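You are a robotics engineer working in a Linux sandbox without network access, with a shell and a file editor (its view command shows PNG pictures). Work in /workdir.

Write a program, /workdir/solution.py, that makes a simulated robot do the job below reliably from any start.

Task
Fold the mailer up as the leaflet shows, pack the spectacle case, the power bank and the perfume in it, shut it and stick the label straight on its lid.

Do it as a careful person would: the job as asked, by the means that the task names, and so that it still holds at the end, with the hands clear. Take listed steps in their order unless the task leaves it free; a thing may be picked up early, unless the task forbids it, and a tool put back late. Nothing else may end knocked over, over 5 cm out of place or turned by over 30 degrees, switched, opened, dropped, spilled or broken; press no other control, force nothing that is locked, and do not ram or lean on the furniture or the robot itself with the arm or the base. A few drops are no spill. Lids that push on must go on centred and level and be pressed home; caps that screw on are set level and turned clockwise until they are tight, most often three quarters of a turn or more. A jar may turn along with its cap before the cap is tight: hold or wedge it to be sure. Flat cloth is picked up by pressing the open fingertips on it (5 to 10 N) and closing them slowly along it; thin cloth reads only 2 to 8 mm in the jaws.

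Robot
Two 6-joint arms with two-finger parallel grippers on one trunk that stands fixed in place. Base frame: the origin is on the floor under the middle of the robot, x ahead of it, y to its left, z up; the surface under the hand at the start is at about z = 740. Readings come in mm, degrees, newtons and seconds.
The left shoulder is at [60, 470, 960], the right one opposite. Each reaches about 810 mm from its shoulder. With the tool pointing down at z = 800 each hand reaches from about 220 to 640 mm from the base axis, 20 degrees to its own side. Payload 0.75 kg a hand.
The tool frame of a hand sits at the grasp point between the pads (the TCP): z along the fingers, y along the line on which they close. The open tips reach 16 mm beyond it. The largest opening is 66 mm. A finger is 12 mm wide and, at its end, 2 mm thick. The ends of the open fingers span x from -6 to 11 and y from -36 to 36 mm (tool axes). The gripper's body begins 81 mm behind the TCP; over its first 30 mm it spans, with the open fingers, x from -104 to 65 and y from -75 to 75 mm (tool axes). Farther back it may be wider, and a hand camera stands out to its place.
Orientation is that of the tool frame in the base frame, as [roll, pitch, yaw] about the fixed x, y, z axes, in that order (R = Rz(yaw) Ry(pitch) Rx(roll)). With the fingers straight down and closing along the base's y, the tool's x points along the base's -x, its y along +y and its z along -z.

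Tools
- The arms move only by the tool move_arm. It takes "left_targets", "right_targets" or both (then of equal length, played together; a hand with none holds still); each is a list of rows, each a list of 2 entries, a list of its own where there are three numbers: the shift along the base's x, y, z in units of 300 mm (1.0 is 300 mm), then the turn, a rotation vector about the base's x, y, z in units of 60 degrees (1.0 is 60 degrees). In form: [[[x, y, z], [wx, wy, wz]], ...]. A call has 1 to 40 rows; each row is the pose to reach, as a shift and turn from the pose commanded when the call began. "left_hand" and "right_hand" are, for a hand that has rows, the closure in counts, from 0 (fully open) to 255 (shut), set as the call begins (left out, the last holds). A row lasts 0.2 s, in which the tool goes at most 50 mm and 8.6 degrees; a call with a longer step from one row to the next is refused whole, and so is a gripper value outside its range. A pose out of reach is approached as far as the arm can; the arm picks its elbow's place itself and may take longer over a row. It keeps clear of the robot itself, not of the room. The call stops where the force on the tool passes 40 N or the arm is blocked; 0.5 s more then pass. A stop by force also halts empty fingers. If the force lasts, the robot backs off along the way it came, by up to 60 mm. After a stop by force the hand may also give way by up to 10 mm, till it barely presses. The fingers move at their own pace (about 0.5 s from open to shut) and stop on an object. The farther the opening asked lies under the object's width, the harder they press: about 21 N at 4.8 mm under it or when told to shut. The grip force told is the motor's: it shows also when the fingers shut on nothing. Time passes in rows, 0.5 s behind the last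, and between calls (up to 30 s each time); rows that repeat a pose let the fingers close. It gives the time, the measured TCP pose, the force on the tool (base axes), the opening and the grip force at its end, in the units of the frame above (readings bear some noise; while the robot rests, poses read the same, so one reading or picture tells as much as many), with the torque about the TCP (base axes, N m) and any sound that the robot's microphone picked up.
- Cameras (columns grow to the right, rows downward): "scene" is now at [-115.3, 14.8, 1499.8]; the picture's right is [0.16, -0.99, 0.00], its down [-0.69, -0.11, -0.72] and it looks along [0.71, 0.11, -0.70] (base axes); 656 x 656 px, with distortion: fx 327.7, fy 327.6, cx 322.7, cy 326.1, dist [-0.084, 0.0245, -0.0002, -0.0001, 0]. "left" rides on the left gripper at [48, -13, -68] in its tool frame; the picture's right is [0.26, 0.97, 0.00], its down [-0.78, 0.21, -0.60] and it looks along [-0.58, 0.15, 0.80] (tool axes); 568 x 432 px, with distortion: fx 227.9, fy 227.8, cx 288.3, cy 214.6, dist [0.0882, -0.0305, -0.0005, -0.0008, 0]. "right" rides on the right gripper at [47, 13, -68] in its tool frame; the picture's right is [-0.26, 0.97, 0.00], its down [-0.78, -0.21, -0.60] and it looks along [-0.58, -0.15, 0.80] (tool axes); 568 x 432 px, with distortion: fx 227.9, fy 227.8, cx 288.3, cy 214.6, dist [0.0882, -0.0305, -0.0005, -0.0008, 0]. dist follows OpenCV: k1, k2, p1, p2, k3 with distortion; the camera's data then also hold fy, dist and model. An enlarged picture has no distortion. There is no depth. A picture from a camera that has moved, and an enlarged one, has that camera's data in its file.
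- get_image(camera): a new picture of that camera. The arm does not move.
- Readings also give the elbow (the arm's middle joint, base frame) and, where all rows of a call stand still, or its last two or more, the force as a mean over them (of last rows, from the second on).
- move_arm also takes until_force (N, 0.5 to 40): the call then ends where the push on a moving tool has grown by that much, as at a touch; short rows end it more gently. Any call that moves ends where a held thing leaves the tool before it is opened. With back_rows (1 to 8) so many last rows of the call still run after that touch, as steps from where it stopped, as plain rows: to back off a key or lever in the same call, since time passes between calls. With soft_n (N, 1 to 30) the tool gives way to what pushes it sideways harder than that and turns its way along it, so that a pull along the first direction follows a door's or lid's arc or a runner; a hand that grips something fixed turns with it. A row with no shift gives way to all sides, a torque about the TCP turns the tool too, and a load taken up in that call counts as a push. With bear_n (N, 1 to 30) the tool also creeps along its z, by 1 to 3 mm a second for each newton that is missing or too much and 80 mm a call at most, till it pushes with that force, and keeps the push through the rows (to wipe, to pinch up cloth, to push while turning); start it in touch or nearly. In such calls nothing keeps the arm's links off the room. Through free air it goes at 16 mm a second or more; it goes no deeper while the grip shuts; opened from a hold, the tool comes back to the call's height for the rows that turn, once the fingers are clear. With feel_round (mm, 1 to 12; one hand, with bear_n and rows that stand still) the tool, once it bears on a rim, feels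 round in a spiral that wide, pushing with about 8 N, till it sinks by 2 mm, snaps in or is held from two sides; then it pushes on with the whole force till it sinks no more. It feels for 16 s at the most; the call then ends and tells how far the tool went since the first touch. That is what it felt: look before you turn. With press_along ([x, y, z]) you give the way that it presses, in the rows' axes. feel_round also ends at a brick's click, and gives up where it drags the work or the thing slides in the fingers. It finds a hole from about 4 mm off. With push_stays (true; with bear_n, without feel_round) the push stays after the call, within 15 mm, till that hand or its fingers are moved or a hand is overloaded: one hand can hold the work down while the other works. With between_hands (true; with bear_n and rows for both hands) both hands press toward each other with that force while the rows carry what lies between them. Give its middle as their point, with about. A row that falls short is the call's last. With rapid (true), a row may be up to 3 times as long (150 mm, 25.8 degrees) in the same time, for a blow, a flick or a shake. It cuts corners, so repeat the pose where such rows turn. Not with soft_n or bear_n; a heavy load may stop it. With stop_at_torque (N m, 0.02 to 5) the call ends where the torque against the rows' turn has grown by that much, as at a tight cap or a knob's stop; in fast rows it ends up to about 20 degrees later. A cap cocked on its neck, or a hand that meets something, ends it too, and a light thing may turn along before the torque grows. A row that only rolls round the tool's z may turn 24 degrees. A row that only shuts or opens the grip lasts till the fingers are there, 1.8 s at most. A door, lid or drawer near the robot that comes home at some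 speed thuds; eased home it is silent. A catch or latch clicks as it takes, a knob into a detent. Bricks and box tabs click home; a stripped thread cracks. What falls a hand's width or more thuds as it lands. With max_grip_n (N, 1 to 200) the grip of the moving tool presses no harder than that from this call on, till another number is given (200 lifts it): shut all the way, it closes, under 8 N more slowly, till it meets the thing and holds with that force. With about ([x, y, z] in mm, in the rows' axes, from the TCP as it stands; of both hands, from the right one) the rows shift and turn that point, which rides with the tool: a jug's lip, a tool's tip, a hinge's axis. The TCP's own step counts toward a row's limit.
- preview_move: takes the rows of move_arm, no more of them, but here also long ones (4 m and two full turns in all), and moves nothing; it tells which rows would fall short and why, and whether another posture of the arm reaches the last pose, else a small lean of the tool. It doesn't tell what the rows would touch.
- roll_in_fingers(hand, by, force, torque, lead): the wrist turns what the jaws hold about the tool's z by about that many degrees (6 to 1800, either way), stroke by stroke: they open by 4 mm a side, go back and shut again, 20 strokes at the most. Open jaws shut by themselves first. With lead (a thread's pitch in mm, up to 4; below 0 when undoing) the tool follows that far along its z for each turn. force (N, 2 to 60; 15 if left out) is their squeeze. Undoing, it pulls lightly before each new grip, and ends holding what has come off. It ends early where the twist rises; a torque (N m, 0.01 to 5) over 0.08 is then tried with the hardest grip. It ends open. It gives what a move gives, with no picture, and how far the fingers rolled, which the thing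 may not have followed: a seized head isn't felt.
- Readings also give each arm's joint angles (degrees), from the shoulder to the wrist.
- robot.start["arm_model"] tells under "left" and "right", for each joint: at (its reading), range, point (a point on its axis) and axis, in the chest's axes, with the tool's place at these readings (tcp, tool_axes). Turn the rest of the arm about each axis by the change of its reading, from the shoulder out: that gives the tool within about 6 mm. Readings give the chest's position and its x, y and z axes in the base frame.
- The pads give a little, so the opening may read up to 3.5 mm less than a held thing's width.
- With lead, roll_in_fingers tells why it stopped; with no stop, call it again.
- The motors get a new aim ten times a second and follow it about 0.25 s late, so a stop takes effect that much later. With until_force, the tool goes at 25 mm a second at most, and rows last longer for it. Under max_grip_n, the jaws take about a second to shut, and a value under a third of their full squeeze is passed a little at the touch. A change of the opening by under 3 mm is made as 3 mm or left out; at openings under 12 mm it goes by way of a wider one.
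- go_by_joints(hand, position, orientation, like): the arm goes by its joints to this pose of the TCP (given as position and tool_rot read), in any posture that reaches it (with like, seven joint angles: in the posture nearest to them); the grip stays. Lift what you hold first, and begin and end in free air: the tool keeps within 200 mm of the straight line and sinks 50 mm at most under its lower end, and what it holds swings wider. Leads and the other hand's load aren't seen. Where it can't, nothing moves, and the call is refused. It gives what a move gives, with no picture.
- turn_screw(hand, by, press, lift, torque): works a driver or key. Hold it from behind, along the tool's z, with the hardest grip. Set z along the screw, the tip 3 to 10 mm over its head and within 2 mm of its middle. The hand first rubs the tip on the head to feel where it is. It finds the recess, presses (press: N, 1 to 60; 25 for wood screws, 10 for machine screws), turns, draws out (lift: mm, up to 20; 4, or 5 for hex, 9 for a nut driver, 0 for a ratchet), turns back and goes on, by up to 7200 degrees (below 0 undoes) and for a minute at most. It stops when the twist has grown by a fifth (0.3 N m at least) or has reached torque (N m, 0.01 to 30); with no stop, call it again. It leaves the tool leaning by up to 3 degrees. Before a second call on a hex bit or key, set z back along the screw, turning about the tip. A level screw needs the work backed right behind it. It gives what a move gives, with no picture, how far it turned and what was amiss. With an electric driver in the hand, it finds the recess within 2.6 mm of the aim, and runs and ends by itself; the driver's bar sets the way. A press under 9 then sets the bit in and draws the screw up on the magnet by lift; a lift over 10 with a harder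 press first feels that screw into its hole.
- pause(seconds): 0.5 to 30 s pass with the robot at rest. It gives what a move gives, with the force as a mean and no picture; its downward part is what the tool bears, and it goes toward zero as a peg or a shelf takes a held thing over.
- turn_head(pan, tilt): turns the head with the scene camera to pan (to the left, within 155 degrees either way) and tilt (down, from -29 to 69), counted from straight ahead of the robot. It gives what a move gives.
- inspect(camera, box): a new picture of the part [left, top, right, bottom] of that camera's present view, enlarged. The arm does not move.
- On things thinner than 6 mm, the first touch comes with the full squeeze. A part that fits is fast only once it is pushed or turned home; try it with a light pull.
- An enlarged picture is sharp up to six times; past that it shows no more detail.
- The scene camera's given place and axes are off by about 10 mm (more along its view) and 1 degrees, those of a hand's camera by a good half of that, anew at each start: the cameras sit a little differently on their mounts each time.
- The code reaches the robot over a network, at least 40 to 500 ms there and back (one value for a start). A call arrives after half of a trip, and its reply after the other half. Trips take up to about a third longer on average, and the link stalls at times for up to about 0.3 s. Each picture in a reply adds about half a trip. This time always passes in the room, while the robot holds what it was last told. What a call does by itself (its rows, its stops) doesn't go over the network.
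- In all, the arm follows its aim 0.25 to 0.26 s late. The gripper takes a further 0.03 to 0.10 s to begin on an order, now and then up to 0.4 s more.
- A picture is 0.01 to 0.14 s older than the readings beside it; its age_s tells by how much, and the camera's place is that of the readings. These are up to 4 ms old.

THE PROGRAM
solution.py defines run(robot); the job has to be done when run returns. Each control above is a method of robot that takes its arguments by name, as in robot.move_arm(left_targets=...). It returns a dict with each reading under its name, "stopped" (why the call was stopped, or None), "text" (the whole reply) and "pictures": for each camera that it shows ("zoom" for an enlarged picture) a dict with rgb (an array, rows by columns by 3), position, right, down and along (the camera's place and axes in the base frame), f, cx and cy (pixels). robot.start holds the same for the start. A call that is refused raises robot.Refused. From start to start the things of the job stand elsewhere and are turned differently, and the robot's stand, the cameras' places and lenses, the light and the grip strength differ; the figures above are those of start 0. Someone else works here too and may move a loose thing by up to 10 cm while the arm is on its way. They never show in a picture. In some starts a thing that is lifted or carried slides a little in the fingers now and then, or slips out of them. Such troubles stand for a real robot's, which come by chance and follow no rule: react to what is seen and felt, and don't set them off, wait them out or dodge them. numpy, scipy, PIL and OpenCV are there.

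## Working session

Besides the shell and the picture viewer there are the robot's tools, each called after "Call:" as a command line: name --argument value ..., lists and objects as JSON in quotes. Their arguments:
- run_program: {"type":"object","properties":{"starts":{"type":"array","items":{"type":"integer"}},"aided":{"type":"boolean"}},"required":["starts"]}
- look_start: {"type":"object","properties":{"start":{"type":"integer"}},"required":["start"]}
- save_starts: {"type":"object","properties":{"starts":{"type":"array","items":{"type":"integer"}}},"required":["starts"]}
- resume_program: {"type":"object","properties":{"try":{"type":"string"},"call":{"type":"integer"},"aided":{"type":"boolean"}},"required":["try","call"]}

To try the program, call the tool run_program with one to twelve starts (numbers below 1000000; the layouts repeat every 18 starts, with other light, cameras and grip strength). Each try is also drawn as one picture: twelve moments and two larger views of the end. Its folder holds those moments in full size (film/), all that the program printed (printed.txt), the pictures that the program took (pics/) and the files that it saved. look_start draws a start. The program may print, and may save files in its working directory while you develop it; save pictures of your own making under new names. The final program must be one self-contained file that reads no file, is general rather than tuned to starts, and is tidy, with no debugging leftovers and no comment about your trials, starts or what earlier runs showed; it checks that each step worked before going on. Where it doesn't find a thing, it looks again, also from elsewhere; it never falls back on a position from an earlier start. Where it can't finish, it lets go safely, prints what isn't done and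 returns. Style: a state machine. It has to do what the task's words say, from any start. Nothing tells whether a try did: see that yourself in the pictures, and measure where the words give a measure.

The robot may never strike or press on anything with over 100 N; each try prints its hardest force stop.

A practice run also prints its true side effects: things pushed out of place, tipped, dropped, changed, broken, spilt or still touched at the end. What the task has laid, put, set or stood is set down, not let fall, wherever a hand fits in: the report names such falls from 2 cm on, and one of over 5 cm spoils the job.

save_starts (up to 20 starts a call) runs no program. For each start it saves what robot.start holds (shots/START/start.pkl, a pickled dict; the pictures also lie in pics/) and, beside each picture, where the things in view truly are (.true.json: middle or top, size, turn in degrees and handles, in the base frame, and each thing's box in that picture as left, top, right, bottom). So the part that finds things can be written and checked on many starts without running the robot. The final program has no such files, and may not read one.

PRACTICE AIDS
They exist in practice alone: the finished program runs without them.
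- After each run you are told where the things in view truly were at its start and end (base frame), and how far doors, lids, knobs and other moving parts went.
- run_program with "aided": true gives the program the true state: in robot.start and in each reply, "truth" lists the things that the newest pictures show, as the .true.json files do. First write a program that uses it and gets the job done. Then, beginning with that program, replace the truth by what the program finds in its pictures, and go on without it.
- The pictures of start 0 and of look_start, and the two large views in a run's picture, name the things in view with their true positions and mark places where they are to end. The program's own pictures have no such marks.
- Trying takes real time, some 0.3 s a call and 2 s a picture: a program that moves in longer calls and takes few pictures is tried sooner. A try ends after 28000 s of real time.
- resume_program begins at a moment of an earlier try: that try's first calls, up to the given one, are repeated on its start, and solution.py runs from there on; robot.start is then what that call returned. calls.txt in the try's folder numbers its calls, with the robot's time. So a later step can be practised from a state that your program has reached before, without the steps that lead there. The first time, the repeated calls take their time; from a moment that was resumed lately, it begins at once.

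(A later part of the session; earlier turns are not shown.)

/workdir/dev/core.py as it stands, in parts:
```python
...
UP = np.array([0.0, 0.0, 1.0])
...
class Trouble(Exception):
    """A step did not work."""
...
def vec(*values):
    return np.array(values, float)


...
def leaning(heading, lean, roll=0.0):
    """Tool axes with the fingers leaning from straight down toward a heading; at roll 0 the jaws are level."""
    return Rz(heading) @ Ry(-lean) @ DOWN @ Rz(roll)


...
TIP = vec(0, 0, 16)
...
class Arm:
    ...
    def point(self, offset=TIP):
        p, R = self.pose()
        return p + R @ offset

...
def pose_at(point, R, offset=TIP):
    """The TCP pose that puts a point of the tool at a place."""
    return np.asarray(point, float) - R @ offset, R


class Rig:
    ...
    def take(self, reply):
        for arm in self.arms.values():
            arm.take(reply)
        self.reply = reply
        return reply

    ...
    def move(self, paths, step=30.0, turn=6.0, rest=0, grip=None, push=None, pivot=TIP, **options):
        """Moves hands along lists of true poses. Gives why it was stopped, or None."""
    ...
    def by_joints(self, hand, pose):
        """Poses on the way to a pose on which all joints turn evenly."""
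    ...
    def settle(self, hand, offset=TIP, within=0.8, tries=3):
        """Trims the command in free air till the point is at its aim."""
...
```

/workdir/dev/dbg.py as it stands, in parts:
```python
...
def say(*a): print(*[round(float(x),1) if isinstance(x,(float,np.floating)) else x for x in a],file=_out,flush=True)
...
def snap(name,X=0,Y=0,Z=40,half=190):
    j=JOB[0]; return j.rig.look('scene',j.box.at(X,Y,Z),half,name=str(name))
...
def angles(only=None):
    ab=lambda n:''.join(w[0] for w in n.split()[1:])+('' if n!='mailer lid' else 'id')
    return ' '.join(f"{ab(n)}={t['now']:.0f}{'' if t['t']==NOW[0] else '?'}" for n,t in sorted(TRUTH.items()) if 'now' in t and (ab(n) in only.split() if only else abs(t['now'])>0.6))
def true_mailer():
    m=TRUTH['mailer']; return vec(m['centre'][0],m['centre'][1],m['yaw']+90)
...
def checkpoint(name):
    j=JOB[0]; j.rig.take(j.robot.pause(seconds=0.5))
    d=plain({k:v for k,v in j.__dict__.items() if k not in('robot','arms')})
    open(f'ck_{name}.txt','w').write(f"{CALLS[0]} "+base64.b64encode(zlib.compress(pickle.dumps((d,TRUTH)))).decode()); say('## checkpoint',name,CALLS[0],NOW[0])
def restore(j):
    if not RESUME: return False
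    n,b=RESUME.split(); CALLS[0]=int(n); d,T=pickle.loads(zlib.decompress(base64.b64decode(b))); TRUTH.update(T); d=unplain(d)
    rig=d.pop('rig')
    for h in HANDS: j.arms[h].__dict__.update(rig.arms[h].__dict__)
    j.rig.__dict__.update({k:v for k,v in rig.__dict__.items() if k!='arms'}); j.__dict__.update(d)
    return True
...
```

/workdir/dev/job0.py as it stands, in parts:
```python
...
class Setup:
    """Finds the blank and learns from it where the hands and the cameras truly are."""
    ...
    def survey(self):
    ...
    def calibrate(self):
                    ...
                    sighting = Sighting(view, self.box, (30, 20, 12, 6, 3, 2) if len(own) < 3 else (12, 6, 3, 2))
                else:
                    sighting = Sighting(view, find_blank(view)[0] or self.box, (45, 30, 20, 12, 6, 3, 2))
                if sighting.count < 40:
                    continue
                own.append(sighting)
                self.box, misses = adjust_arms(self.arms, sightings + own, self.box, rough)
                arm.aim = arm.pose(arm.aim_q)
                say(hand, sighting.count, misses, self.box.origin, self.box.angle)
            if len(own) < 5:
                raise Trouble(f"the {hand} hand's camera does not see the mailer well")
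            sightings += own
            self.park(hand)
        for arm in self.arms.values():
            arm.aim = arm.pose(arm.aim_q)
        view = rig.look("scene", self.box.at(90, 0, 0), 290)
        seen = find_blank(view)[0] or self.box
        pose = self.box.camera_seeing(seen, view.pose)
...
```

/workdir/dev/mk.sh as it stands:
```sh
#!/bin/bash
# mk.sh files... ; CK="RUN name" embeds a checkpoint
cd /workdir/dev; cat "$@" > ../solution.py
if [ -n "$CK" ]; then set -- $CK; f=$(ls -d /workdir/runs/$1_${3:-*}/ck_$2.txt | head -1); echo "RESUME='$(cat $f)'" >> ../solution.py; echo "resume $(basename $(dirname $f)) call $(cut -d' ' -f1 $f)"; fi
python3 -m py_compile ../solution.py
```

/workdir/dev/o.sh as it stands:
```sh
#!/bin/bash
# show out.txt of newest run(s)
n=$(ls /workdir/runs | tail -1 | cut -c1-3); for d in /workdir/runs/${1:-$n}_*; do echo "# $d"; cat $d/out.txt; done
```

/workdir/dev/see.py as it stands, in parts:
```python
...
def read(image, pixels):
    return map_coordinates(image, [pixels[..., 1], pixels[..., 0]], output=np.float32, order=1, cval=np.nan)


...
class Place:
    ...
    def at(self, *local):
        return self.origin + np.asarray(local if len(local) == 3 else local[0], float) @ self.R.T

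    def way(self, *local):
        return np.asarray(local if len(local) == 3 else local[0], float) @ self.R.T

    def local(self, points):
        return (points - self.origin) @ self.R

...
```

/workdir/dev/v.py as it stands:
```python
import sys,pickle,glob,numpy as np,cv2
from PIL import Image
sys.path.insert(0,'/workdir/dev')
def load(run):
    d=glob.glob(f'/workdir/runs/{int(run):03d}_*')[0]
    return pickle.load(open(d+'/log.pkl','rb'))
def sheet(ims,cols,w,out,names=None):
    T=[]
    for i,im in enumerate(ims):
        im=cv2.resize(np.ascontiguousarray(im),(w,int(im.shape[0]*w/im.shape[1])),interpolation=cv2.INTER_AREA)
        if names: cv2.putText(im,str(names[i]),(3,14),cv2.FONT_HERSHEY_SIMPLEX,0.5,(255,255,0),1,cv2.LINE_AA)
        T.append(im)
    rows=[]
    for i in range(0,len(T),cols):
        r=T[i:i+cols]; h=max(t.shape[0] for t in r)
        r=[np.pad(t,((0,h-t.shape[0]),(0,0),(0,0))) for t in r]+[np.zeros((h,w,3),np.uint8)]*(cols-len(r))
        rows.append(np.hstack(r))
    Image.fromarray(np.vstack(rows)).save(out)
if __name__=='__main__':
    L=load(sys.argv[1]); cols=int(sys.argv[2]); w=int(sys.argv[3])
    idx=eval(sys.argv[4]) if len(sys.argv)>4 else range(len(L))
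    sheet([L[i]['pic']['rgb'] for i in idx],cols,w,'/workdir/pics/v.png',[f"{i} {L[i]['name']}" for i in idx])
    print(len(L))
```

```bash
cd /workdir && dev/o.sh | cut -c1-220
```

```text
# /workdir/runs/015_start8
[ -0.5 -58.7   4. ] [-1.9 -3.9 18.4]
100.6 (225, 12) [ -2.7 219.4  13.5] [ 0.8  0.8 -2.8] [-1.4 -3.3 18.2] liw=1 low=0 lwt=1 [332.  30.   4.]
102.9 (222, 22) [ -0.8 218.   22.8] [ 0.4 -0.6 -3.2] [-2.3 -2.1 17.9] liw=1 low=0 lwt=1 [332.  30.   4.]
   STOP 56 stopped in row 5 (left hand): the force on the tool passed its limit at 44 N (the readings are from after the stop); the commanded pose is now the measured one
115.0 (150, 90) [  4.4 149.9  92.1] [ 0.2 -0.3 -2.8] [-0.1 -1.   3. ] liw=6 low=55 lwt=7 [333.  29.   4.]
117.4 (230, 90) [  1.7 229.4  93.4] [ 3.1 -1.8 -2.3] [ 1.2  1.4 -0.3] liw=1 low=23 lwt=1 [333.  29.   4.]
123.8 (135, 40) [  4.1 136.8  43.9] [-0.   1.  -3.2] [0.7 0.4 0.8] liw=3 low=43 lwt=4 [340.  -4.   5.]
126.0 (190, 45) [  2.8 188.6  50. ] [ 2.2 -0.7 -3.7] [0.  1.3 0.3] liw=1 low=25 lwt=1 [340.  -4.   5.]
129.3 (118, 45) [  4.1 117.1  48.2] [-3.2  1.6  2.3] [ 1.4 -0.2  1. ] liw=1 low=24 lwt=1 [353. -66.   8.]
131.8 (190, 45) [  1.5 187.7  48.6] [ 2.  -1.6 -3.1] [-0.1 -0.1 -0.1] liw=1 low=24 lwt=1 [353. -66.   8.]
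135.6 (100, 45) [  4.7 100.6  48.1] [-2.1  3.9  2.5] [-0.1 -1.3  1. ] liw=0 low=25 lwt=0 [357. -83.   8.]
138.3 (190, 45) [  1.8 188.3  49.1] [ 2.1 -2.6 -2.7] [ 0.2 -0.  -0.3] liw=0 low=25 lwt=0 [357. -83.   8.]
142.5 (85, 45) [ 3.  85.3 47.7] [-1.9  2.6  1.6] [-0.2  0.3 -0.1] liw=0 low=24 lwt=0 [361. -97.   9.]
145.4 (190, 45) [  1.4 189.7  49. ] [ 2.  -1.4 -3.9] [ 0.1  0.4 -0.1] liw=0 low=24 lwt=0 [361. -97.   9.]
150.1 (70, 42) [ 7.8 79.1 41.6] [-6.2 17.1  8.1] [-0.7 -0.6  0.6] liw=-10 low=34 lwt=-10 [ 365. -103.    8.]
153.5 (190, 45) [  0.1 189.7  48.8] [ 1.3 -1.4 -2.8] [ 0.  -0.6  0.3] liw=-0 low=24 lwt=-0 [ 365. -103.    8.]
158.3 (55, 35) [ 9.8 61.2 37.1] [-2.2  6.7  3.2] [-0.6  0.1  0.3] liw=-39 low=54 lwt=-20 [ 368. -102.    7.]
161.8 (190, 45) [  1.7 188.3  49.1] [ 1.5 -1.5 -3.2] [0.3 0.3 0.1] liw=-15 low=26 lwt=-6 [ 365. -103.    8.]
## checkpoint up 87 163.7
184.6 wait [  1.  213.9  27.7] [ 0.3  0.3 -1.5] [-0.2  0.2  0.8] liw=-15 low=26 lwt=-6 [ 365. -103.    8.]
206.1 wait [  1.6 213.8  28.8] [-0.5 -0.4 -1.3] [0.5 0.1 0. ] liw=-15 low=26 lwt=-6 [ 365. -103.    8.]
real 144 robot 206.1 calls 91
```

```bash
cd /workdir/dev
cat > e9.py <<'E'
@guarded
def run(robot):
    j=JOB[0]=Setup(robot); rig=j.rig; restore(j); B=j.box; a=B.angle
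    L,R=j.arms['left'],j.arms['right']
    RL=leaning(a-90,40,-90); RR=leaning(a+90,35,90); off=vec(0,34,16)
    rig.move({'left':rig.by_joints('left',pose_at(B.at(0,234,60),RL,off)),'right':rig.by_joints('right',pose_at(B.at(0,30,60),RR))},grip={'right':255})
    rig.go('right',pose_at(B.at(0,30,10),RR))
    rig.go('right',pose_at(B.at(0,30,4),RR),step=4); rig.go('right',pose_at(B.at(0,30,4),RR),push=-12*UP); say(B.local(R.point()),R.force)
    def go(*pts,F=0,step=3,Fz=0,o=off):
        if rig.go('left',*[pose_at(B.at(0,Y,Z),RL,o) for Y,Z in pts],step=step,push=B.way(0,-F,-Fz),pivot=o): raise Trouble('stop')
        return B.local(L.point(o)),B.R.T@L.force
    for lean,F,step in [(10,4,3),(10,8,3),(25,4,3),(25,8,3),(25,6,8),(40,4,3),(40,4,8),(52,4,3),(52,8,3)]:
        RL=leaning(a-90,lean,-90)
        go((232,30),(232,10),step=20); rig.settle('left',off)
        r1=go((232,1.5),Fz=2); z=r1[0][2]
        r2=go((228,z),F=F,Fz=3)
        r3=go((227.5,z+10),F=F,step=step)
        snap((lean,F,step),0,215,10,50); say(lean,F,step,*r1,'|',*r2,'|',*r3,angles('low lwt liw'),true_mailer())
        go((250,15),(250,35),(215,35),(215,5),step=20); go((215,3),Fz=2)
E
CK="013 cal start8" ./mk.sh core.py see.py job0.py dbg.py e9.py
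```

```text
resume 013_start8 call 43
```

Call:
resume_program --try "013_start8" --call 43 --aided true

```text
start 8: the program ran to its end; ended at 209 s after 84 calls; force stops 0; side effects: lp box is still touched; lp box left inner is still touched; picture: runs/016_start8/film.png
truly, at the start (base frame, mm): mailer middle [331.0, 29.0, 741.0], turned -85.0 degrees; spectacle case middle [365.0, 404.0, 753.0], turned -94.0 degrees; mailer inside top [335.0, 29.0, 743.0], turned -85.0 degrees; power bank middle [522.0, 293.0, 750.0], turned -154.0 degrees; perfume middle [411.0, 292.0, 753.0], turned -17.0 degrees; label middle [397.0, -391.0, 815.0], turned -86.0 degrees; mailer left inner wall middle [315.0, 227.0, 741.0], turned to 0.0 degrees (shut 90.0, open 0.0); mailer right front ear middle [251.0, -99.0, 741.0], turned to -0.0 degrees (shut 90.0, open 0.0); mailer right outer wall middle [341.0, -101.0, 741.0], turned to -0.0 degrees (shut 90.0, open 0.0); mailer left wall top middle [318.0, 193.0, 741.0], turned to 0.0 degrees (shut 90.0, open 0.0); mailer front wall middle [241.0, 21.0, 741.0], turned to 0.0 degrees (shut 90.0, open 0.0); mailer left back ear middle [410.0, 156.0, 741.0], turned to 0.0 degrees (shut 90.0, open 0.0); mailer right wall top middle [343.0, -136.0, 741.0], turned to 0.0 degrees (shut 90.0, open 0.0); mailer left lid wing middle [501.0, 153.0, 741.0], turned to 0.0 degrees (shut 90.0, open 0.0); mailer right inner wall middle [346.0, -170.0, 741.0], turned to 0.0 degrees (shut 90.0, open 0.0); mailer left outer wall middle [320.0, 158.0, 741.0], turned to -0.0 degrees (shut 90.0, open 0.0)
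truly, at the end (base frame, mm): mailer middle [332.0, 28.0, 741.0], turned -86.0 degrees; spectacle case middle [365.0, 404.0, 753.0], turned -94.0 degrees; mailer inside top [336.0, 28.0, 743.0], turned -86.0 degrees; power bank middle [522.0, 293.0, 750.0], turned -154.0 degrees; perfume middle [411.0, 292.0, 753.0], turned -17.0 degrees; label middle [397.0, -391.0, 815.0], turned -86.0 degrees; mailer left inner wall middle [319.0, 226.0, 741.0], turned to 0.0 degrees (shut 90.0, open 0.0); mailer left wall top middle [321.0, 192.0, 741.0], turned to -0.0 degrees (shut 90.0, open 0.0); mailer left outer wall middle [323.0, 157.0, 741.0], turned to -0.0 degrees (shut 90.0, open 0.0); mailer back wall middle [423.0, 34.0, 742.0], turned to 0.0 degrees (shut 90.0, open 0.0); mailer front wall middle [242.0, 21.0, 742.0], turned to 0.0 degrees (shut 90.0, open 0.0); mailer left front ear middle [235.0, 142.0, 742.0], turned to 0.0 degrees (shut 90.0, open 0.0); mailer left back ear middle [413.0, 155.0, 742.0], turned to 0.0 degrees (shut 90.0, open 0.0); mailer right outer wall middle [341.0, -102.0, 742.0], turned to 0.0 degrees (shut 90.0, open 0.0); mailer right back ear middle [429.0, -87.0, 742.0], turned to 0.0 degrees (shut 90.0, open 0.0); mailer right front ear middle [252.0, -99.0, 742.0], turned to 0.0 degrees (shut 90.0, open 0.0)
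truly, parts that move: mailer left inner wall turns from 90 (shut) to 0 (open) degrees: 0 at the start, 0 to 3.9 on the way, 0 at the end; mailer right front ear turns from 90 (shut) to 0 (open) degrees: -0 at the start, -0 to -0 on the way, 0 at the end; mailer right outer wall turns from 90 (shut) to 0 (open) degrees: -0 at the start, -0 to -0 on the way, 0 at the end; mailer left wall top turns from 90 (shut) to 0 (open) degrees: 0 at the start, 0 to 3.9 on the way, -0 at the end; mailer front wall turns from 90 (shut) to 0 (open) degrees: 0 at the start, 0 to 0 on the way, 0 at the end; mailer left back ear turns from 90 (shut) to 0 (open) degrees: 0 at the start, 0 to 0 on the way, 0 at the end; mailer right wall top turns from 90 (shut) to 0 (open) degrees: 0 at the start, 0 to 0 on the way, 0 at the end; mailer left lid wing turns from 90 (shut) to 0 (open) degrees: 0 at the start, 0 to 0 on the way, 0 at the end
```

```bash
cd /workdir && dev/o.sh | cut -c1-260; python3 dev/v.py 16 5 300
```

```text
# /workdir/runs/016_start8
[ 0.5 31.2  3.8] [ 1.2  1.2 15.6]
10 4 3 [ -1.7 234.9   1.2] [0.2 0.9 9.6] | [ -0.6 228.8   1.2] [-1.6  7.3  3.2] | [ -0.4 228.1  11.6] [ 0.2  4.1 -3.4] liw=2 low=2 lwt=2 [331.  29.   4.]
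10 8 3 [  2.8 229.4   2.2] [ 0.8 -1.   1.8] | [  1.9 228.3   2.8] [-1.4  9.6  1.7] | [  1.6 227.7  13.6] [-0.2  9.5 -3. ] liw=4 low=1 lwt=4 [331.  29.   4.]
25 4 3 [  0.9 231.6   2. ] [ 0.5 -0.1  1.8] | [  0.8 228.2   1.5] [-1.4  4.8  3.5] | [  1.1 227.3  12.9] [-0.2  5.1 -3.2] liw=3 low=2 lwt=3 [331.  29.   4.]
25 8 3 [ -1.9 233.3   1.5] [-0.7  0.9  5.1] | [ -0.6 227.4   1.6] [-6.2 11.1  4.9] | [  0.7 225.9  11.8] [-0.7  8.2 -3. ] liw=3 low=1 lwt=4 [332.  28.   4.]
25 6 8 [ -1.1 233.3   1.5] [-1.1  3.1  9.5] | [  0.7 228.3   1.5] [-4.2 10.  11. ] | [  0.3 226.1  12.2] [-0.8  6.  -3.7] liw=3 low=2 lwt=3 [332.  28.   4.]
40 4 3 [ -1.8 232.6   1.7] [-5.1  5.7 12.3] | [ -1.2 232.3   1.7] [-10.1  17.2  23.2] | [ -0.1 222.6  14. ] [ 0.7  0.1 -3.2] liw=0 low=0 lwt=-0 [332.  28.   4.]
40 4 8 [  2.1 230.9   3.6] [-0.9  0.5  1.9] | [ -0.5 225.8   4.5] [ 0.6  0.9 -2.4] | [  2.1 222.4  17.7] [ 1.6 -1.5 -3.4] liw=0 low=0 lwt=-0 [332.  28.   4.]
52 4 3 [ -2.2 233.    2. ] [-3.9  5.6 10.2] | [ -2.1 226.5   2.3] [-1.5  3.8  1.5] | [ -2.6 222.7  13. ] [ 2.4 -0.3 -3.4] liw=0 low=0 lwt=-0 [332.  28.   4.]
52 8 3 [  0.1 232.3   1.8] [-3.7  4.9 10.2] | [  0.9 226.1   1.9] [-0.9  7.4  6. ] | [  0.5 225.   13.1] [ 2.6  5.3 -4.4] liw=4 low=0 lwt=4 [332.  28.   4.]
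real 186 robot 209.1 calls 127
9
```

```bash
cd /workdir/dev
cat > e10.py <<'E'
@guarded
def run(robot):
    j=JOB[0]=Setup(robot); rig=j.rig; restore(j); B=j.box; a=B.angle
    L,R=j.arms['left'],j.arms['right']
    RR=leaning(a+70,35,90); off=vec(0,34,16)
    def hold(X,Y):
        rig.go('right',*rig.by_joints('right',pose_at(B.at(X,Y,70),RR)),pose_at(B.at(X,Y,10),RR),grip=255)
        rig.go('right',pose_at(B.at(X,Y,4),RR),step=4); rig.go('right',pose_at(B.at(X,Y,4),RR),push=-12*UP); say(B.local(R.point()),R.force)
    def go(X,*pts,F=(0,0),step=3,o=off,grip=None):
        k={} if grip is None else dict(grip=grip)
        if rig.go('left',*[pose_at(B.at(X,Y,Z),leaning(a-90,ln,-90),o) for Y,Z,ln in pts],step=step,push=B.way(0,-F[0],-F[1]),pivot=o,**k): raise Trouble('stop')
        return B.local(L.point(o)),B.R.T@L.force
    def st(tag,X,r,names): snap(tag,X,95,30,110); say(tag,*r,angles(names),true_mailer())
    def lift(X,Y0,Y1,ang,names):
        go(X,(Y1+6,40,18),(Y1+6,10,18),step=25,grip=0); rig.settle('left',off)
        z=go(X,(Y1+6,1.5,18),F=(0,2))[0][2]; go(X,(Y1+2,z,18),F=(6,3))
        l=Y1+2-Y0; r=go(X,*[(Y0+l*np.cos(np.radians(t)),z+l*np.sin(np.radians(t)),18-t*0.6) for t in np.linspace(0,ang,5)[1:]],F=(6,1),step=4); st('lift',X,r,names)
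        st('free',X,go(X,(Y1+15,l*np.sin(np.radians(ang)),20),step=10),names)
    arc=lambda Y0,r,t,n=0:(Y0+r*np.cos(np.radians(t))+n*np.sin(np.radians(t)),1.5+r*np.sin(np.radians(t))-n*np.cos(np.radians(t)))
    hold(90,-10); X=86
    rig.go('left',*rig.by_joints('left',pose_at(B.at(X,154,60),leaning(a-90,18,-90),off)))
    lift(X,95,148,25,'lbe bw')
    go(X,(160,15,35),(154,3.2,35),step=10); go(X,(143,3.5,35),step=4); st('under',X,go(X,(135,22,35),(122,38,35),step=6),'lbe bw')
    go(X,(165,40,35),step=15); go(X,(165,15,35),grip=255,o=TIP,step=15)
    for T in (90,110,130,150,170):
        ln=lambda t:float(np.clip(35-(t-110)*0.3,15,35))
        r=go(X,*[(*arc(95,42,t,3),ln(t)) for t in np.linspace(25,T,8)],step=8,o=TIP); st(T,X,r,'lbe bw')
        r=go(X,*[(*arc(95,42,t,3),ln(t)) for t in np.linspace(T,25,6)],step=15,o=TIP); st('back',X,r,'lbe bw')
    checkpoint('ear')
E
CK="013 cal start8" ./mk.sh core.py see.py job0.py dbg.py e10.py
```

```text
resume 013_start8 call 43
```

Call:
resume_program --try "013_start8" --call 43 --aided true

```text
start 8: the program ran to its end; ended at 162 s after 42 calls; force stops 0; side effects: lp box back is still touched; picture: runs/017_start8/film.png
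truly, at the start (base frame, mm): mailer middle [331.0, 29.0, 741.0], turned -85.0 degrees; spectacle case middle [365.0, 404.0, 753.0], turned -94.0 degrees; mailer inside top [335.0, 29.0, 743.0], turned -85.0 degrees; power bank middle [522.0, 293.0, 750.0], turned -154.0 degrees; perfume middle [411.0, 292.0, 753.0], turned -17.0 degrees; label middle [397.0, -391.0, 815.0], turned -86.0 degrees; mailer left inner wall middle [315.0, 227.0, 741.0], turned to 0.0 degrees (shut 90.0, open 0.0); mailer right front ear middle [251.0, -99.0, 741.0], turned to -0.0 degrees (shut 90.0, open 0.0); mailer right outer wall middle [341.0, -101.0, 741.0], turned to -0.0 degrees (shut 90.0, open 0.0); mailer left wall top middle [318.0, 193.0, 741.0], turned to 0.0 degrees (shut 90.0, open 0.0); mailer front wall middle [241.0, 21.0, 741.0], turned to 0.0 degrees (shut 90.0, open 0.0); mailer left back ear middle [410.0, 156.0, 741.0], turned to 0.0 degrees (shut 90.0, open 0.0); mailer right wall top middle [343.0, -136.0, 741.0], turned to 0.0 degrees (shut 90.0, open 0.0); mailer left lid wing middle [501.0, 153.0, 741.0], turned to 0.0 degrees (shut 90.0, open 0.0); mailer right inner wall middle [346.0, -170.0, 741.0], turned to 0.0 degrees (shut 90.0, open 0.0); mailer left outer wall middle [320.0, 158.0, 741.0], turned to -0.0 degrees (shut 90.0, open 0.0)
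truly, at the end (base frame, mm): mailer middle [333.0, 29.0, 742.0], turned -86.0 degrees; spectacle case middle [365.0, 404.0, 753.0], turned -94.0 degrees; mailer inside top [337.0, 29.0, 743.0], turned -86.0 degrees; power bank middle [522.0, 293.0, 750.0], turned -154.0 degrees; perfume middle [411.0, 292.0, 753.0], turned -17.0 degrees; label middle [397.0, -391.0, 815.0], turned -86.0 degrees; mailer back wall middle [423.0, 35.0, 741.0], turned to -0.0 degrees (shut 90.0, open 0.0); mailer left back ear middle [416.0, 129.0, 768.0], turned to 90.0 degrees (shut 90.0, open 0.0); mailer left outer wall middle [325.0, 159.0, 742.0], turned to 0.0 degrees (shut 90.0, open 0.0); mailer left wall top middle [322.0, 194.0, 742.0], turned to -0.0 degrees (shut 90.0, open 0.0); mailer lid middle [512.0, 40.0, 741.0], turned to 0.0 degrees (shut 90.0, open 0.0); mailer left inner wall middle [320.0, 228.0, 742.0], turned to -0.0 degrees (shut 90.0, open 0.0); mailer right back ear middle [429.0, -86.0, 742.0], turned to 0.0 degrees (shut 90.0, open 0.0); mailer left lid wing middle [506.0, 150.0, 742.0], turned to 0.1 degrees (shut 90.0, open 0.0); mailer right lid wing middle [519.0, -70.0, 742.0], turned to 0.0 degrees (shut 90.0, open 0.0); mailer right outer wall middle [341.0, -101.0, 742.0], turned to 0.0 degrees (shut 90.0, open 0.0)
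truly, parts that move: mailer left inner wall turns from 90 (shut) to 0 (open) degrees: 0 at the start, 0 to 0 on the way, -0 at the end; mailer right front ear turns from 90 (shut) to 0 (open) degrees: -0 at the start, -0 to -0 on the way, -0 at the end; mailer right outer wall turns from 90 (shut) to 0 (open) degrees: -0 at the start, -0 to -0 on the way, 0 at the end; mailer left wall top turns from 90 (shut) to 0 (open) degrees: 0 at the start, 0 to 0 on the way, -0 at the end; mailer front wall turns from 90 (shut) to 0 (open) degrees: 0 at the start, 0 to 0 on the way, 0 at the end; mailer left back ear turns from 90 (shut) to 0 (open) degrees: 0 at the start, 0 to 166.3 on the way, 90 at the end; mailer right wall top turns from 90 (shut) to 0 (open) degrees: 0 at the start, 0 to 0 on the way, -0 at the end; mailer left lid wing turns from 90 (shut) to 0 (open) degrees: 0 at the start, 0 to 0.1 on the way, 0.1 at the end
```

```bash
cd /workdir && dev/o.sh | cut -c1-260; python3 dev/v.py 17 5 300
```

```text
# /workdir/runs/017_start8
[91.1 -7.9  4.9] [-0.1  0.  15.8]
lift [ 86.1 142.7  27.8] [-4.5  9.6  3.4] bw=-0 lbe=28 [331.  29.   5.]
free [ 87.4 163.   22.9] [ 2.8 -2.9 -2.7] bw=-0 lbe=10 [331.  29.   5.]
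under [ 87.2 123.9  35.9] [ 0.3  0.8 -2.8] bw=-0 lbe=52 [331.  29.   5.]
90 [88.4 99.6 45.4] [-2.4  3.   1.5] bw=-0 lbe=84 [333.  29.   4.]
back [ 85.3 132.7  16.7] [ 1.3 -0.3  0.8] bw=-0 lbe=42 [333.  29.   4.]
110 [88.9 84.5 42.3] [-0.7  4.   1.7] bw=-0 lbe=104 [333.  29.   4.]
back [ 85.8 133.8  16.4] [ 0.6 -0.8  0.6] bw=-0 lbe=54 [333.  29.   4.]
130 [88.8 71.7 36.7] [-2.1  2.8  2.9] bw=-0 lbe=124 [333.  29.   4.]
back [ 84.5 132.8  16.7] [ 1.5 -0.1  1.4] bw=-0 lbe=65 [333.  29.   4.]
150 [89.  60.  27.1] [-3.2  2.5  2.8] bw=-0 lbe=146 [333.  29.   4.]
back [ 86.4 133.1  17.5] [ 0.8 -0.6  2.2] bw=-0 lbe=78 [333.  29.   4.]
170 [88.5 53.9 13.6] [-2.5  2.7  1.2] bw=-0 lbe=166 [333.  29.   4.]
back [ 86.1 133.4  17.1] [-1.  -0.5  1.2] bw=-0 lbe=90 [333.  29.   4.]
## checkpoint ear 85 162.1
real 111 robot 162.1 calls 85
13
```

```bash
cd /workdir/dev
python3 - <<'E'
s=open('e10.py').read()
s=s.replace("restore(j); B=j.box","j.survey(); j.calibrate(); checkpoint('cal'); B=j.box")
s=s.replace("for T in (90,110,130,150,170):","for T in (110,182):").replace("    checkpoint('ear')\n","")
s=s.replace("leaning(a+70,35,90)","leaning(62,35,90)")
open('e11.py','w').write(s)
s=open('job0.py').read()
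s=s.replace("                say(hand, sighting.count, misses, self.box.origin, self.box.angle)\n","")
s=s.replace("        for arm in self.arms.values():\n            arm.aim","        say('cal', misses, self.box.origin, self.box.angle, true_mailer())\n        for arm in self.arms.values():\n            arm.aim")
open('job0.py','w').write(s)
E
./mk.sh core.py see.py job0.py dbg.py e11.py
```

```text
(no output)
```

Call:
run_program --starts '[14,11,3,26]' --aided true

```text
start 14: the program ran to its end; ended at 13 s after 10 calls; force stops 0; side effects: none; picture: runs/018_start14/film.png
truly, at the start (base frame, mm): mailer middle [314.0, 44.0, 741.0], turned -90.0 degrees; spectacle case middle [255.0, 351.0, 753.0], turned 158.0 degrees; mailer inside top [318.0, 44.0, 743.0], turned -90.0 degrees; power bank middle [389.0, 314.0, 750.0], turned -65.0 degrees; perfume middle [465.0, 435.0, 753.0], turned 62.0 degrees; label middle [266.0, -387.0, 815.0], turned -79.0 degrees; mailer right outer wall middle [315.0, -86.0, 741.0], turned to -0.0 degrees (shut 90.0, open 0.0); mailer right back ear middle [405.0, -76.0, 741.0], turned to 0.0 degrees (shut 90.0, open 0.0); mailer right wall top middle [316.0, -121.0, 741.0], turned to 0.0 degrees (shut 90.0, open 0.0); mailer back wall middle [405.0, 45.0, 741.0], turned to -0.0 degrees (shut 90.0, open 0.0); mailer left inner wall middle [313.0, 243.0, 741.0], turned to 0.0 degrees (shut 90.0, open 0.0); mailer right inner wall middle [316.0, -155.0, 741.0], turned to 0.0 degrees (shut 90.0, open 0.0); mailer right front ear middle [226.0, -78.0, 741.0], turned to -0.0 degrees (shut 90.0, open 0.0); mailer left wall top middle [313.0, 209.0, 741.0], turned to 0.0 degrees (shut 90.0, open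 0.0); mailer right lid wing middle [495.0, -65.0, 741.0], turned to 0.0 degrees (shut 90.0, open 0.0); mailer front wall middle [224.0, 43.0, 741.0], turned to 0.0 degrees (shut 90.0, open 0.0)
truly, at the end (base frame, mm): mailer middle [314.0, 44.0, 741.0], turned -90.0 degrees; spectacle case middle [255.0, 351.0, 753.0], turned 158.0 degrees; mailer inside top [318.0, 44.0, 743.0], turned -90.0 degrees; power bank middle [389.0, 314.0, 750.0], turned -65.0 degrees; perfume middle [465.0, 435.0, 753.0], turned 62.0 degrees; label middle [266.0, -387.0, 815.0], turned -79.0 degrees; mailer left outer wall middle [313.0, 174.0, 741.0], turned to -0.0 degrees (shut 90.0, open 0.0); mailer left wall top middle [313.0, 209.0, 741.0], turned to 0.0 degrees (shut 90.0, open 0.0); mailer left back ear middle [403.0, 166.0, 741.0], turned to 0.0 degrees (shut 90.0, open 0.0); mailer left inner wall middle [313.0, 243.0, 741.0], turned to 0.0 degrees (shut 90.0, open 0.0); mailer left front ear middle [224.0, 164.0, 741.0], turned to -0.0 degrees (shut 90.0, open 0.0); mailer back wall middle [405.0, 45.0, 741.0], turned to -0.0 degrees (shut 90.0, open 0.0); mailer left lid wing middle [494.0, 156.0, 741.0], turned to 0.0 degrees (shut 90.0, open 0.0); mailer front wall middle [224.0, 43.0, 741.0], turned to 0.0 degrees (shut 90.0, open 0.0); mailer lid middle [494.0, 45.0, 741.0], turned to -0.0 degrees (shut 90.0, open 0.0); label feeder middle [315.0, -378.0, 777.0], turned -79.0 degrees
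truly, parts that move: mailer right outer wall turns from 90 (shut) to 0 (open) degrees: -0 at the start, -0 to -0 on the way, -0 at the end; mailer right back ear turns from 90 (shut) to 0 (open) degrees: 0 at the start, 0 to 0 on the way, 0 at the end; mailer right wall top turns from 90 (shut) to 0 (open) degrees: 0 at the start, 0 to 0 on the way, 0 at the end; mailer back wall turns from 90 (shut) to 0 (open) degrees: -0 at the start, -0 to -0 on the way, -0 at the end; mailer left inner wall turns from 90 (shut) to 0 (open) degrees: 0 at the start, 0 to 0 on the way, 0 at the end; mailer right inner wall turns from 90 (shut) to 0 (open) degrees: 0 at the start, 0 to 0 on the way, 0 at the end; mailer right front ear turns from 90 (shut) to 0 (open) degrees: -0 at the start, -0 to -0 on the way, -0 at the end; mailer left wall top turns from 90 (shut) to 0 (open) degrees: 0 at the start, 0 to 0 on the way, 0 at the end
EXC ution.py", line 651, in g
    r=f(**k); note(r)
           ~~~~~~~~~~~~^^
Refused: row 1 steps farther than a row can; nothing moved

start 11: the program ran to its end; ended at 112 s after 70 calls; force stops 0; side effects: lp box back is still touched; picture: runs/018_start11/film.png
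truly, at the start (base frame, mm): mailer middle [349.0, 44.0, 741.0], turned -104.0 degrees; spectacle case middle [306.0, 334.0, 753.0], turned -75.0 degrees; mailer inside top [353.0, 43.0, 743.0], turned -104.0 degrees; power bank middle [323.0, 476.0, 750.0], turned -71.0 degrees; perfume middle [502.0, 343.0, 753.0], turned 135.0 degrees; label middle [390.0, -415.0, 815.0], turned -93.0 degrees; mailer left inner wall middle [398.0, 237.0, 741.0], turned to 0.0 degrees (shut 90.0, open 0.0); mailer right front ear middle [232.0, -51.0, 741.0], turned to -0.0 degrees (shut 90.0, open 0.0); mailer left wall top middle [390.0, 204.0, 741.0], turned to 0.0 degrees (shut 90.0, open 0.0); mailer right outer wall middle [317.0, -82.0, 741.0], turned to -0.0 degrees (shut 90.0, open 0.0); mailer left front ear middle [293.0, 183.0, 741.0], turned to -0.0 degrees (shut 90.0, open 0.0); mailer right wall top middle [308.0, -116.0, 741.0], turned to 0.0 degrees (shut 90.0, open 0.0); mailer front wall middle [261.0, 66.0, 741.0], turned to 0.0 degrees (shut 90.0, open 0.0); mailer left outer wall middle [381.0, 170.0, 741.0], turned to -0.0 degrees (shut 90.0, open 0.0); mailer right inner wall middle [300.0, -149.0, 741.0], turned to 0.0 degrees (shut 90.0, open 0.0); mailer right back ear middle [405.0, -96.0, 741.0], turned to 0.0 degrees (shut 90.0, open 0.0)
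truly, at the end (base frame, mm): mailer middle [350.0, 44.0, 742.0], turned -105.0 degrees; spectacle case middle [306.0, 334.0, 753.0], turned -75.0 degrees; mailer inside top [354.0, 43.0, 743.0], turned -105.0 degrees; power bank middle [323.0, 476.0, 750.0], turned -71.0 degrees; perfume middle [502.0, 343.0, 753.0], turned 135.0 degrees; label middle [390.0, -415.0, 815.0], turned -93.0 degrees; mailer back wall middle [438.0, 21.0, 741.0], turned to -0.0 degrees (shut 90.0, open 0.0); mailer left back ear middle [460.0, 112.0, 768.0], turned to 91.0 degrees (shut 90.0, open 0.0); mailer left wall top middle [392.0, 203.0, 742.0], turned to -0.0 degrees (shut 90.0, open 0.0); mailer left outer wall middle [383.0, 170.0, 742.0], turned to 0.0 degrees (shut 90.0, open 0.0); mailer lid middle [523.0, -2.0, 741.0], turned to 0.0 degrees (shut 90.0, open 0.0); mailer right back ear middle [405.0, -96.0, 742.0], turned to 0.0 degrees (shut 90.0, open 0.0); mailer left inner wall middle [401.0, 236.0, 742.0], turned to -0.0 degrees (shut 90.0, open 0.0); mailer left lid wing middle [552.0, 104.0, 742.0], turned to 0.0 degrees (shut 90.0, open 0.0); mailer right lid wing middle [496.0, -109.0, 742.0], turned to 0.0 degrees (shut 90.0, open 0.0); mailer right outer wall middle [316.0, -82.0, 742.0], turned to 0.0 degrees (shut 90.0, open 0.0)
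truly, parts that move: mailer left inner wall turns from 90 (shut) to 0 (open) degrees: 0 at the start, 0 to 0 on the way, -0 at the end; mailer right front ear turns from 90 (shut) to 0 (open) degrees: -0 at the start, -0 to -0 on the way, -0 at the end; mailer left wall top turns from 90 (shut) to 0 (open) degrees: 0 at the start, 0 to 0 on the way, -0 at the end; mailer right outer wall turns from 90 (shut) to 0 (open) degrees: -0 at the start, -0 to -0 on the way, 0 at the end; mailer left front ear turns from 90 (shut) to 0 (open) degrees: -0 at the start, -0 to -0 on the way, -0 at the end; mailer right wall top turns from 90 (shut) to 0 (open) degrees: 0 at the start, 0 to 0 on the way, -0 at the end; mailer front wall turns from 90 (shut) to 0 (open) degrees: 0 at the start, 0 to 0 on the way, 0 at the end; mailer left outer wall turns from 90 (shut) to 0 (open) degrees: -0 at the start, -0 to -0 on the way, 0 at the end

start 3: the program ran to its end; ended at 37 s after 24 calls; force stops 0; side effects: none; picture: runs/018_start3/film.png
truly, at the start (base frame, mm): mailer middle [309.0, -7.0, 741.0], turned -96.0 degrees; spectacle case middle [217.0, 361.0, 753.0], turned -99.0 degrees; mailer inside top [313.0, -7.0, 743.0], turned -96.0 degrees; power bank middle [442.0, 404.0, 750.0], turned -12.0 degrees; perfume middle [319.0, 371.0, 753.0], turned -9.0 degrees; label middle [383.0, -374.0, 815.0], turned -81.0 degrees; mailer back wall middle [400.0, -16.0, 741.0], turned to -0.0 degrees (shut 90.0, open 0.0); mailer right back ear middle [386.0, -136.0, 741.0], turned to 0.0 degrees (shut 90.0, open 0.0); mailer right outer wall middle [296.0, -136.0, 741.0], turned to -0.0 degrees (shut 90.0, open 0.0); mailer right wall top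 middle [293.0, -171.0, 741.0], turned to 0.0 degrees (shut 90.0, open 0.0); mailer front wall middle [220.0, 2.0, 741.0], turned to 0.0 degrees (shut 90.0, open 0.0); mailer lid middle [488.0, -25.0, 741.0], turned to -0.0 degrees (shut 90.0, open 0.0); mailer leaflet middle [723.0, 235.0, 873.0], turned -88.0 degrees; mailer right front ear middle [209.0, -118.0, 741.0], turned to -0.0 degrees (shut 90.0, open 0.0); mailer right lid wing middle [478.0, -135.0, 741.0], turned to 0.0 degrees (shut 90.0, open 0.0); mailer right inner wall middle [290.0, -205.0, 741.0], turned to 0.0 degrees (shut 90.0, open 0.0)
truly, at the end (base frame, mm): mailer middle [309.0, -7.0, 741.0], turned -96.0 degrees; spectacle case middle [217.0, 361.0, 753.0], turned -99.0 degrees; mailer inside top [313.0, -7.0, 743.0], turned -96.0 degrees; power bank middle [442.0, 404.0, 750.0], turned -12.0 degrees; perfume middle [319.0, 371.0, 753.0], turned -9.0 degrees; label middle [383.0, -374.0, 815.0], turned -81.0 degrees; mailer left back ear middle [410.0, 105.0, 741.0], turned to 0.0 degrees (shut 90.0, open 0.0); mailer left outer wall middle [322.0, 123.0, 741.0], turned to -0.0 degrees (shut 90.0, open 0.0); mailer left wall top middle [326.0, 157.0, 741.0], turned to 0.0 degrees (shut 90.0, open 0.0); mailer back wall middle [400.0, -16.0, 741.0], turned to -0.0 degrees (shut 90.0, open 0.0); mailer left inner wall middle [329.0, 191.0, 741.0], turned to 0.0 degrees (shut 90.0, open 0.0); mailer left lid wing middle [500.0, 85.0, 741.0], turned to 0.0 degrees (shut 90.0, open 0.0); mailer left front ear middle [233.0, 123.0, 741.0], turned to -0.0 degrees (shut 90.0, open 0.0); mailer lid middle [488.0, -25.0, 741.0], turned to -0.0 degrees (shut 90.0, open 0.0); mailer front wall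 middle [220.0, 2.0, 741.0], turned to 0.0 degrees (shut 90.0, open 0.0); mailer right back ear middle [386.0, -136.0, 741.0], turned to 0.0 degrees (shut 90.0, open 0.0)
truly, parts that move: mailer back wall turns from 90 (shut) to 0 (open) degrees: -0 at the start, -0 to -0 on the way, -0 at the end; mailer right back ear turns from 90 (shut) to 0 (open) degrees: 0 at the start, 0 to 0 on the way, 0 at the end; mailer right outer wall turns from 90 (shut) to 0 (open) degrees: -0 at the start, -0 to -0 on the way, -0 at the end; mailer right wall top turns from 90 (shut) to 0 (open) degrees: 0 at the start, 0 to 0 on the way, 0 at the end; mailer front wall turns from 90 (shut) to 0 (open) degrees: 0 at the start, 0 to 0 on the way, 0 at the end; mailer lid turns from 90 (shut) to 0 (open) degrees: -0 at the start, -0 to -0 on the way, -0 at the end; mailer right front ear turns from 90 (shut) to 0 (open) degrees: -0 at the start, -0 to -0 on the way, -0 at the end; mailer right lid wing turns from 90 (shut) to 0 (open) degrees: 0 at the start, 0 to 0 on the way, 0 at the end
EXC ution.py", line 651, in g
    r=f(**k); note(r)
           ~~~~~~~~~~~~^^
Refused: row 1 steps farther than a row can; nothing moved

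start 26: the program ran to its end; ended at 114 s after 70 calls; force stops 0; side effects: lp box back is still touched; picture: runs/018_start26/film.png
truly, at the start (base frame, mm): mailer middle [331.0, 28.0, 741.0], turned -86.0 degrees; spectacle case middle [365.0, 403.0, 753.0], turned -94.0 degrees; mailer inside top [335.0, 29.0, 743.0], turned -86.0 degrees; power bank middle [522.0, 293.0, 750.0], turned -154.0 degrees; perfume middle [411.0, 292.0, 753.0], turned -17.0 degrees; label middle [397.0, -391.0, 815.0], turned -86.0 degrees; mailer left inner wall middle [315.0, 227.0, 741.0], turned to 0.0 degrees (shut 90.0, open 0.0); mailer left wall top middle [318.0, 193.0, 741.0], turned to 0.0 degrees (shut 90.0, open 0.0); mailer left outer wall middle [320.0, 158.0, 741.0], turned to -0.0 degrees (shut 90.0, open 0.0); mailer left back ear middle [410.0, 156.0, 741.0], turned to 0.0 degrees (shut 90.0, open 0.0); mailer left front ear middle [232.0, 142.0, 741.0], turned to -0.0 degrees (shut 90.0, open 0.0); mailer left lid wing middle [501.0, 152.0, 741.0], turned to 0.0 degrees (shut 90.0, open 0.0); mailer front wall middle [241.0, 21.0, 741.0], turned to 0.0 degrees (shut 90.0, open 0.0); mailer right front ear middle [251.0, -99.0, 741.0], turned to -0.0 degrees (shut 90.0, open 0.0); mailer right outer wall middle [341.0, -101.0, 741.0], turned to -0.0 degrees (shut 90.0, open 0.0); mailer back wall middle [421.0, 35.0, 741.0], turned to -0.0 degrees (shut 90.0, open 0.0)
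truly, at the end (base frame, mm): mailer middle [334.0, 30.0, 742.0], turned -87.0 degrees; spectacle case middle [365.0, 403.0, 753.0], turned -94.0 degrees; mailer inside top [338.0, 30.0, 743.0], turned -87.0 degrees; power bank middle [522.0, 293.0, 750.0], turned -154.0 degrees; perfume middle [411.0, 292.0, 753.0], turned -17.0 degrees; label middle [397.0, -391.0, 815.0], turned -86.0 degrees; mailer back wall middle [424.0, 35.0, 741.0], turned to -0.0 degrees (shut 90.0, open 0.0); mailer left back ear middle [417.0, 129.0, 768.0], turned to 91.3 degrees (shut 90.0, open 0.0); mailer left outer wall middle [326.0, 159.0, 742.0], turned to 0.0 degrees (shut 90.0, open 0.0); mailer left wall top middle [324.0, 194.0, 742.0], turned to 0.0 degrees (shut 90.0, open 0.0); mailer lid middle [513.0, 40.0, 742.0], turned to 0.0 degrees (shut 90.0, open 0.0); mailer left inner wall middle [323.0, 228.0, 742.0], turned to 0.0 degrees (shut 90.0, open 0.0); mailer right back ear middle [430.0, -86.0, 742.0], turned to 0.0 degrees (shut 90.0, open 0.0); mailer left lid wing middle [507.0, 150.0, 742.0], turned to 0.1 degrees (shut 90.0, open 0.0); mailer right lid wing middle [520.0, -70.0, 742.0], turned to 0.0 degrees (shut 90.0, open 0.0); mailer right outer wall middle [341.0, -100.0, 742.0], turned to 0.0 degrees (shut 90.0, open 0.0)
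truly, parts that move: mailer left inner wall turns from 90 (shut) to 0 (open) degrees: 0 at the start, 0 to 0 on the way, 0 at the end; mailer left wall top turns from 90 (shut) to 0 (open) degrees: 0 at the start, 0 to 0 on the way, 0 at the end; mailer left outer wall turns from 90 (shut) to 0 (open) degrees: -0 at the start, -0 to -0 on the way, 0 at the end; mailer left back ear turns from 90 (shut) to 0 (open) degrees: 0 at the start, 0 to 172 on the way, 91.3 at the end; mailer left front ear turns from 90 (shut) to 0 (open) degrees: -0 at the start, -0 to -0 on the way, -0 at the end; mailer left lid wing turns from 90 (shut) to 0 (open) degrees: 0 at the start, 0 to 0.1 on the way, 0.1 at the end; mailer front wall turns from 90 (shut) to 0 (open) degrees: 0 at the start, 0 to 0 on the way, 0 at the end; mailer right front ear turns from 90 (shut) to 0 (open) degrees: -0 at the start, -0 to -0 on the way, -0 at the end
```

```bash
cd /workdir; dev/o.sh | cut -c1-200
```

```text
# /workdir/runs/018_start11
cal [0.6 0.6 1.4 0.8 1.8 0.6 0.5 1.5 1.  0.7 0.8 1.2 1.2 2.4 0.5 0.4] [351.1  45.2 740. ] -14.3 [349.  44. -14.]
## checkpoint cal 41 67.0
[90.8 -9.8  1.9] [-0.2 -0.1 10.4]
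lift [ 86.2 143.   26.9] [-6.1  8.1  1.2] bw=-0 lbe=26 [349.  44. -14.]
free [ 89.3 169.   20.9] [ 6.  -1.3 -2.3] bw=-0 lbe=8 [349.  44. -14.]
under [ 88.1 128.9  35.6] [-0.   0.9 -4. ] bw=-0 lbe=47 [349.  44. -14.]
110 [89.8 89.2 43. ] [-4.5  2.6  1. ] bw=-0 lbe=99 [350.  44. -15.]
back [ 87.9 135.6  18.4] [ 0.6 -0.7  2. ] bw=-0 lbe=49 [350.  44. -15.]
182 [90.6 57.5 10. ] [-9.8  5.9  9.3] bw=-0 lbe=172 [350.  44. -15.]
back [ 88.5 136.6  17.1] [-0.6  0.2  1.6] bw=-0 lbe=91 [350.  44. -15.]
real 129 robot 112.3 calls 70
# /workdir/runs/018_start14
Traceback (most recent call last):
  File "solution.py", line 700, in run
    try: f(Spy(robot))
         ~^^^^^^^^^^^^
  File "solution.py", line 707, in run
    j=JOB[0]=Setup(robot); rig=j.rig; j.survey(); j.calibrate(); checkpoint('cal'); B=j.box; a=B.angle
                                                  ~~~~~~~~~~~^^
  File "solution.py", line 608, in calibrate
    rig.go(hand, *rig.by_joints(hand, pose), step=45, turn=8)
    ~~~~~~^^^^^^^^^^^^^^^^^^^^^^^^^^^^^^^^^^^^^^^^^^^^^^^^^^^
  File "solution.py", line 300, in go
    return self.move({hand: list(poses)}, **options)
           ~~~~~~~~~^^^^^^^^^^^^^^^^^^^^^^^^^^^^^^^^
  File "solution.py", line 264, in move
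    stopped = self.take(self.robot.move_arm(**call))["stopped"]
                        ~~~~~~~~~~~~~~~~~~~^^^^^^^^
  File "solution.py", line 651, in g
    r=f(**k); note(r)
Refused: row 1 steps farther than a row can; nothing moved

real 12 robot 12.1 calls 10
# /workdir/runs/018_start26
cal [1.1 0.9 0.5 1.3 0.9 2.5 0.5 0.3 0.8 0.7 1.  1.8 1.1 1.5 0.4 0.3] [335.5  31.1 740. ] 5.2 [331.  28.   4.]
## checkpoint cal 41 67.6
[91.1 -8.8  5.1] [-1.5 -3.1 18.5]
lift [ 87.  143.2  28.8] [-4.2  8.6  3.5] bw=-0 lbe=29 [331.  29.   5.]
free [ 89.8 164.9  23. ] [ 3.2 -2.3 -1.7] bw=-0 lbe=10 [331.  29.   5.]
under [ 90.  124.7  37. ] [ 1.5  0.3 -3.9] bw=-0 lbe=52 [331.  29.   4.]
110 [91.7 86.2 44. ] [-1.7  3.4  2.9] bw=-0 lbe=102 [334.  30.   3.]
back [ 87.3 134.9  17.9] [0.5 0.8 1.9] bw=-0 lbe=51 [334.  30.   3.]
182 [91.9 53.5  9.5] [-4.9  6.1  7.1] bw=-0 lbe=172 [334.  30.   3.]
back [ 88.1 134.5  17.7] [0.  0.3 2. ] bw=-0 lbe=91 [334.  30.   3.]
real 133 robot 114.2 calls 70
# /workdir/runs/018_start3
Traceback (most recent call last):
  File "solution.py", line 700, in run
    try: f(Spy(robot))
         ~^^^^^^^^^^^^
  File "solution.py", line 707, in run
    j=JOB[0]=Setup(robot); rig=j.rig; j.survey(); j.calibrate(); checkpoint('cal'); B=j.box; a=B.angle
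                                                  ~~~~~~~~~~~^^
  File "solution.py", line 623, in calibrate
    self.park(hand)
    ~~~~~~~~~^^^^^^
  File "solution.py", line 586, in park
    self.rig.move({hand: self.rig.by_joints(hand, (vec(270, 440 * SIDE[hand], 1040), DOWN)) for hand in hands},
    ~~~~~~~~~~~~~^^^^^^^^^^^^^^^^^^^^^^^^^^^^^^^^^^^^^^^^^^^^^^^^^^^^^^^^^^^^^^^^^^^^^^^^^^^^^^^^^^^^^^^^^^^^^^
  File "solution.py", line 264, in move
    stopped = self.take(self.robot.move_arm(**call))["stopped"]
                        ~~~~~~~~~~~~~~~~~~~^^^^^^^^
  File "solution.py", line 651, in g
    r=f(**k); note(r)
Refused: row 1 steps farther than a row can; nothing moved

real 36 robot 36.5 calls 24
```

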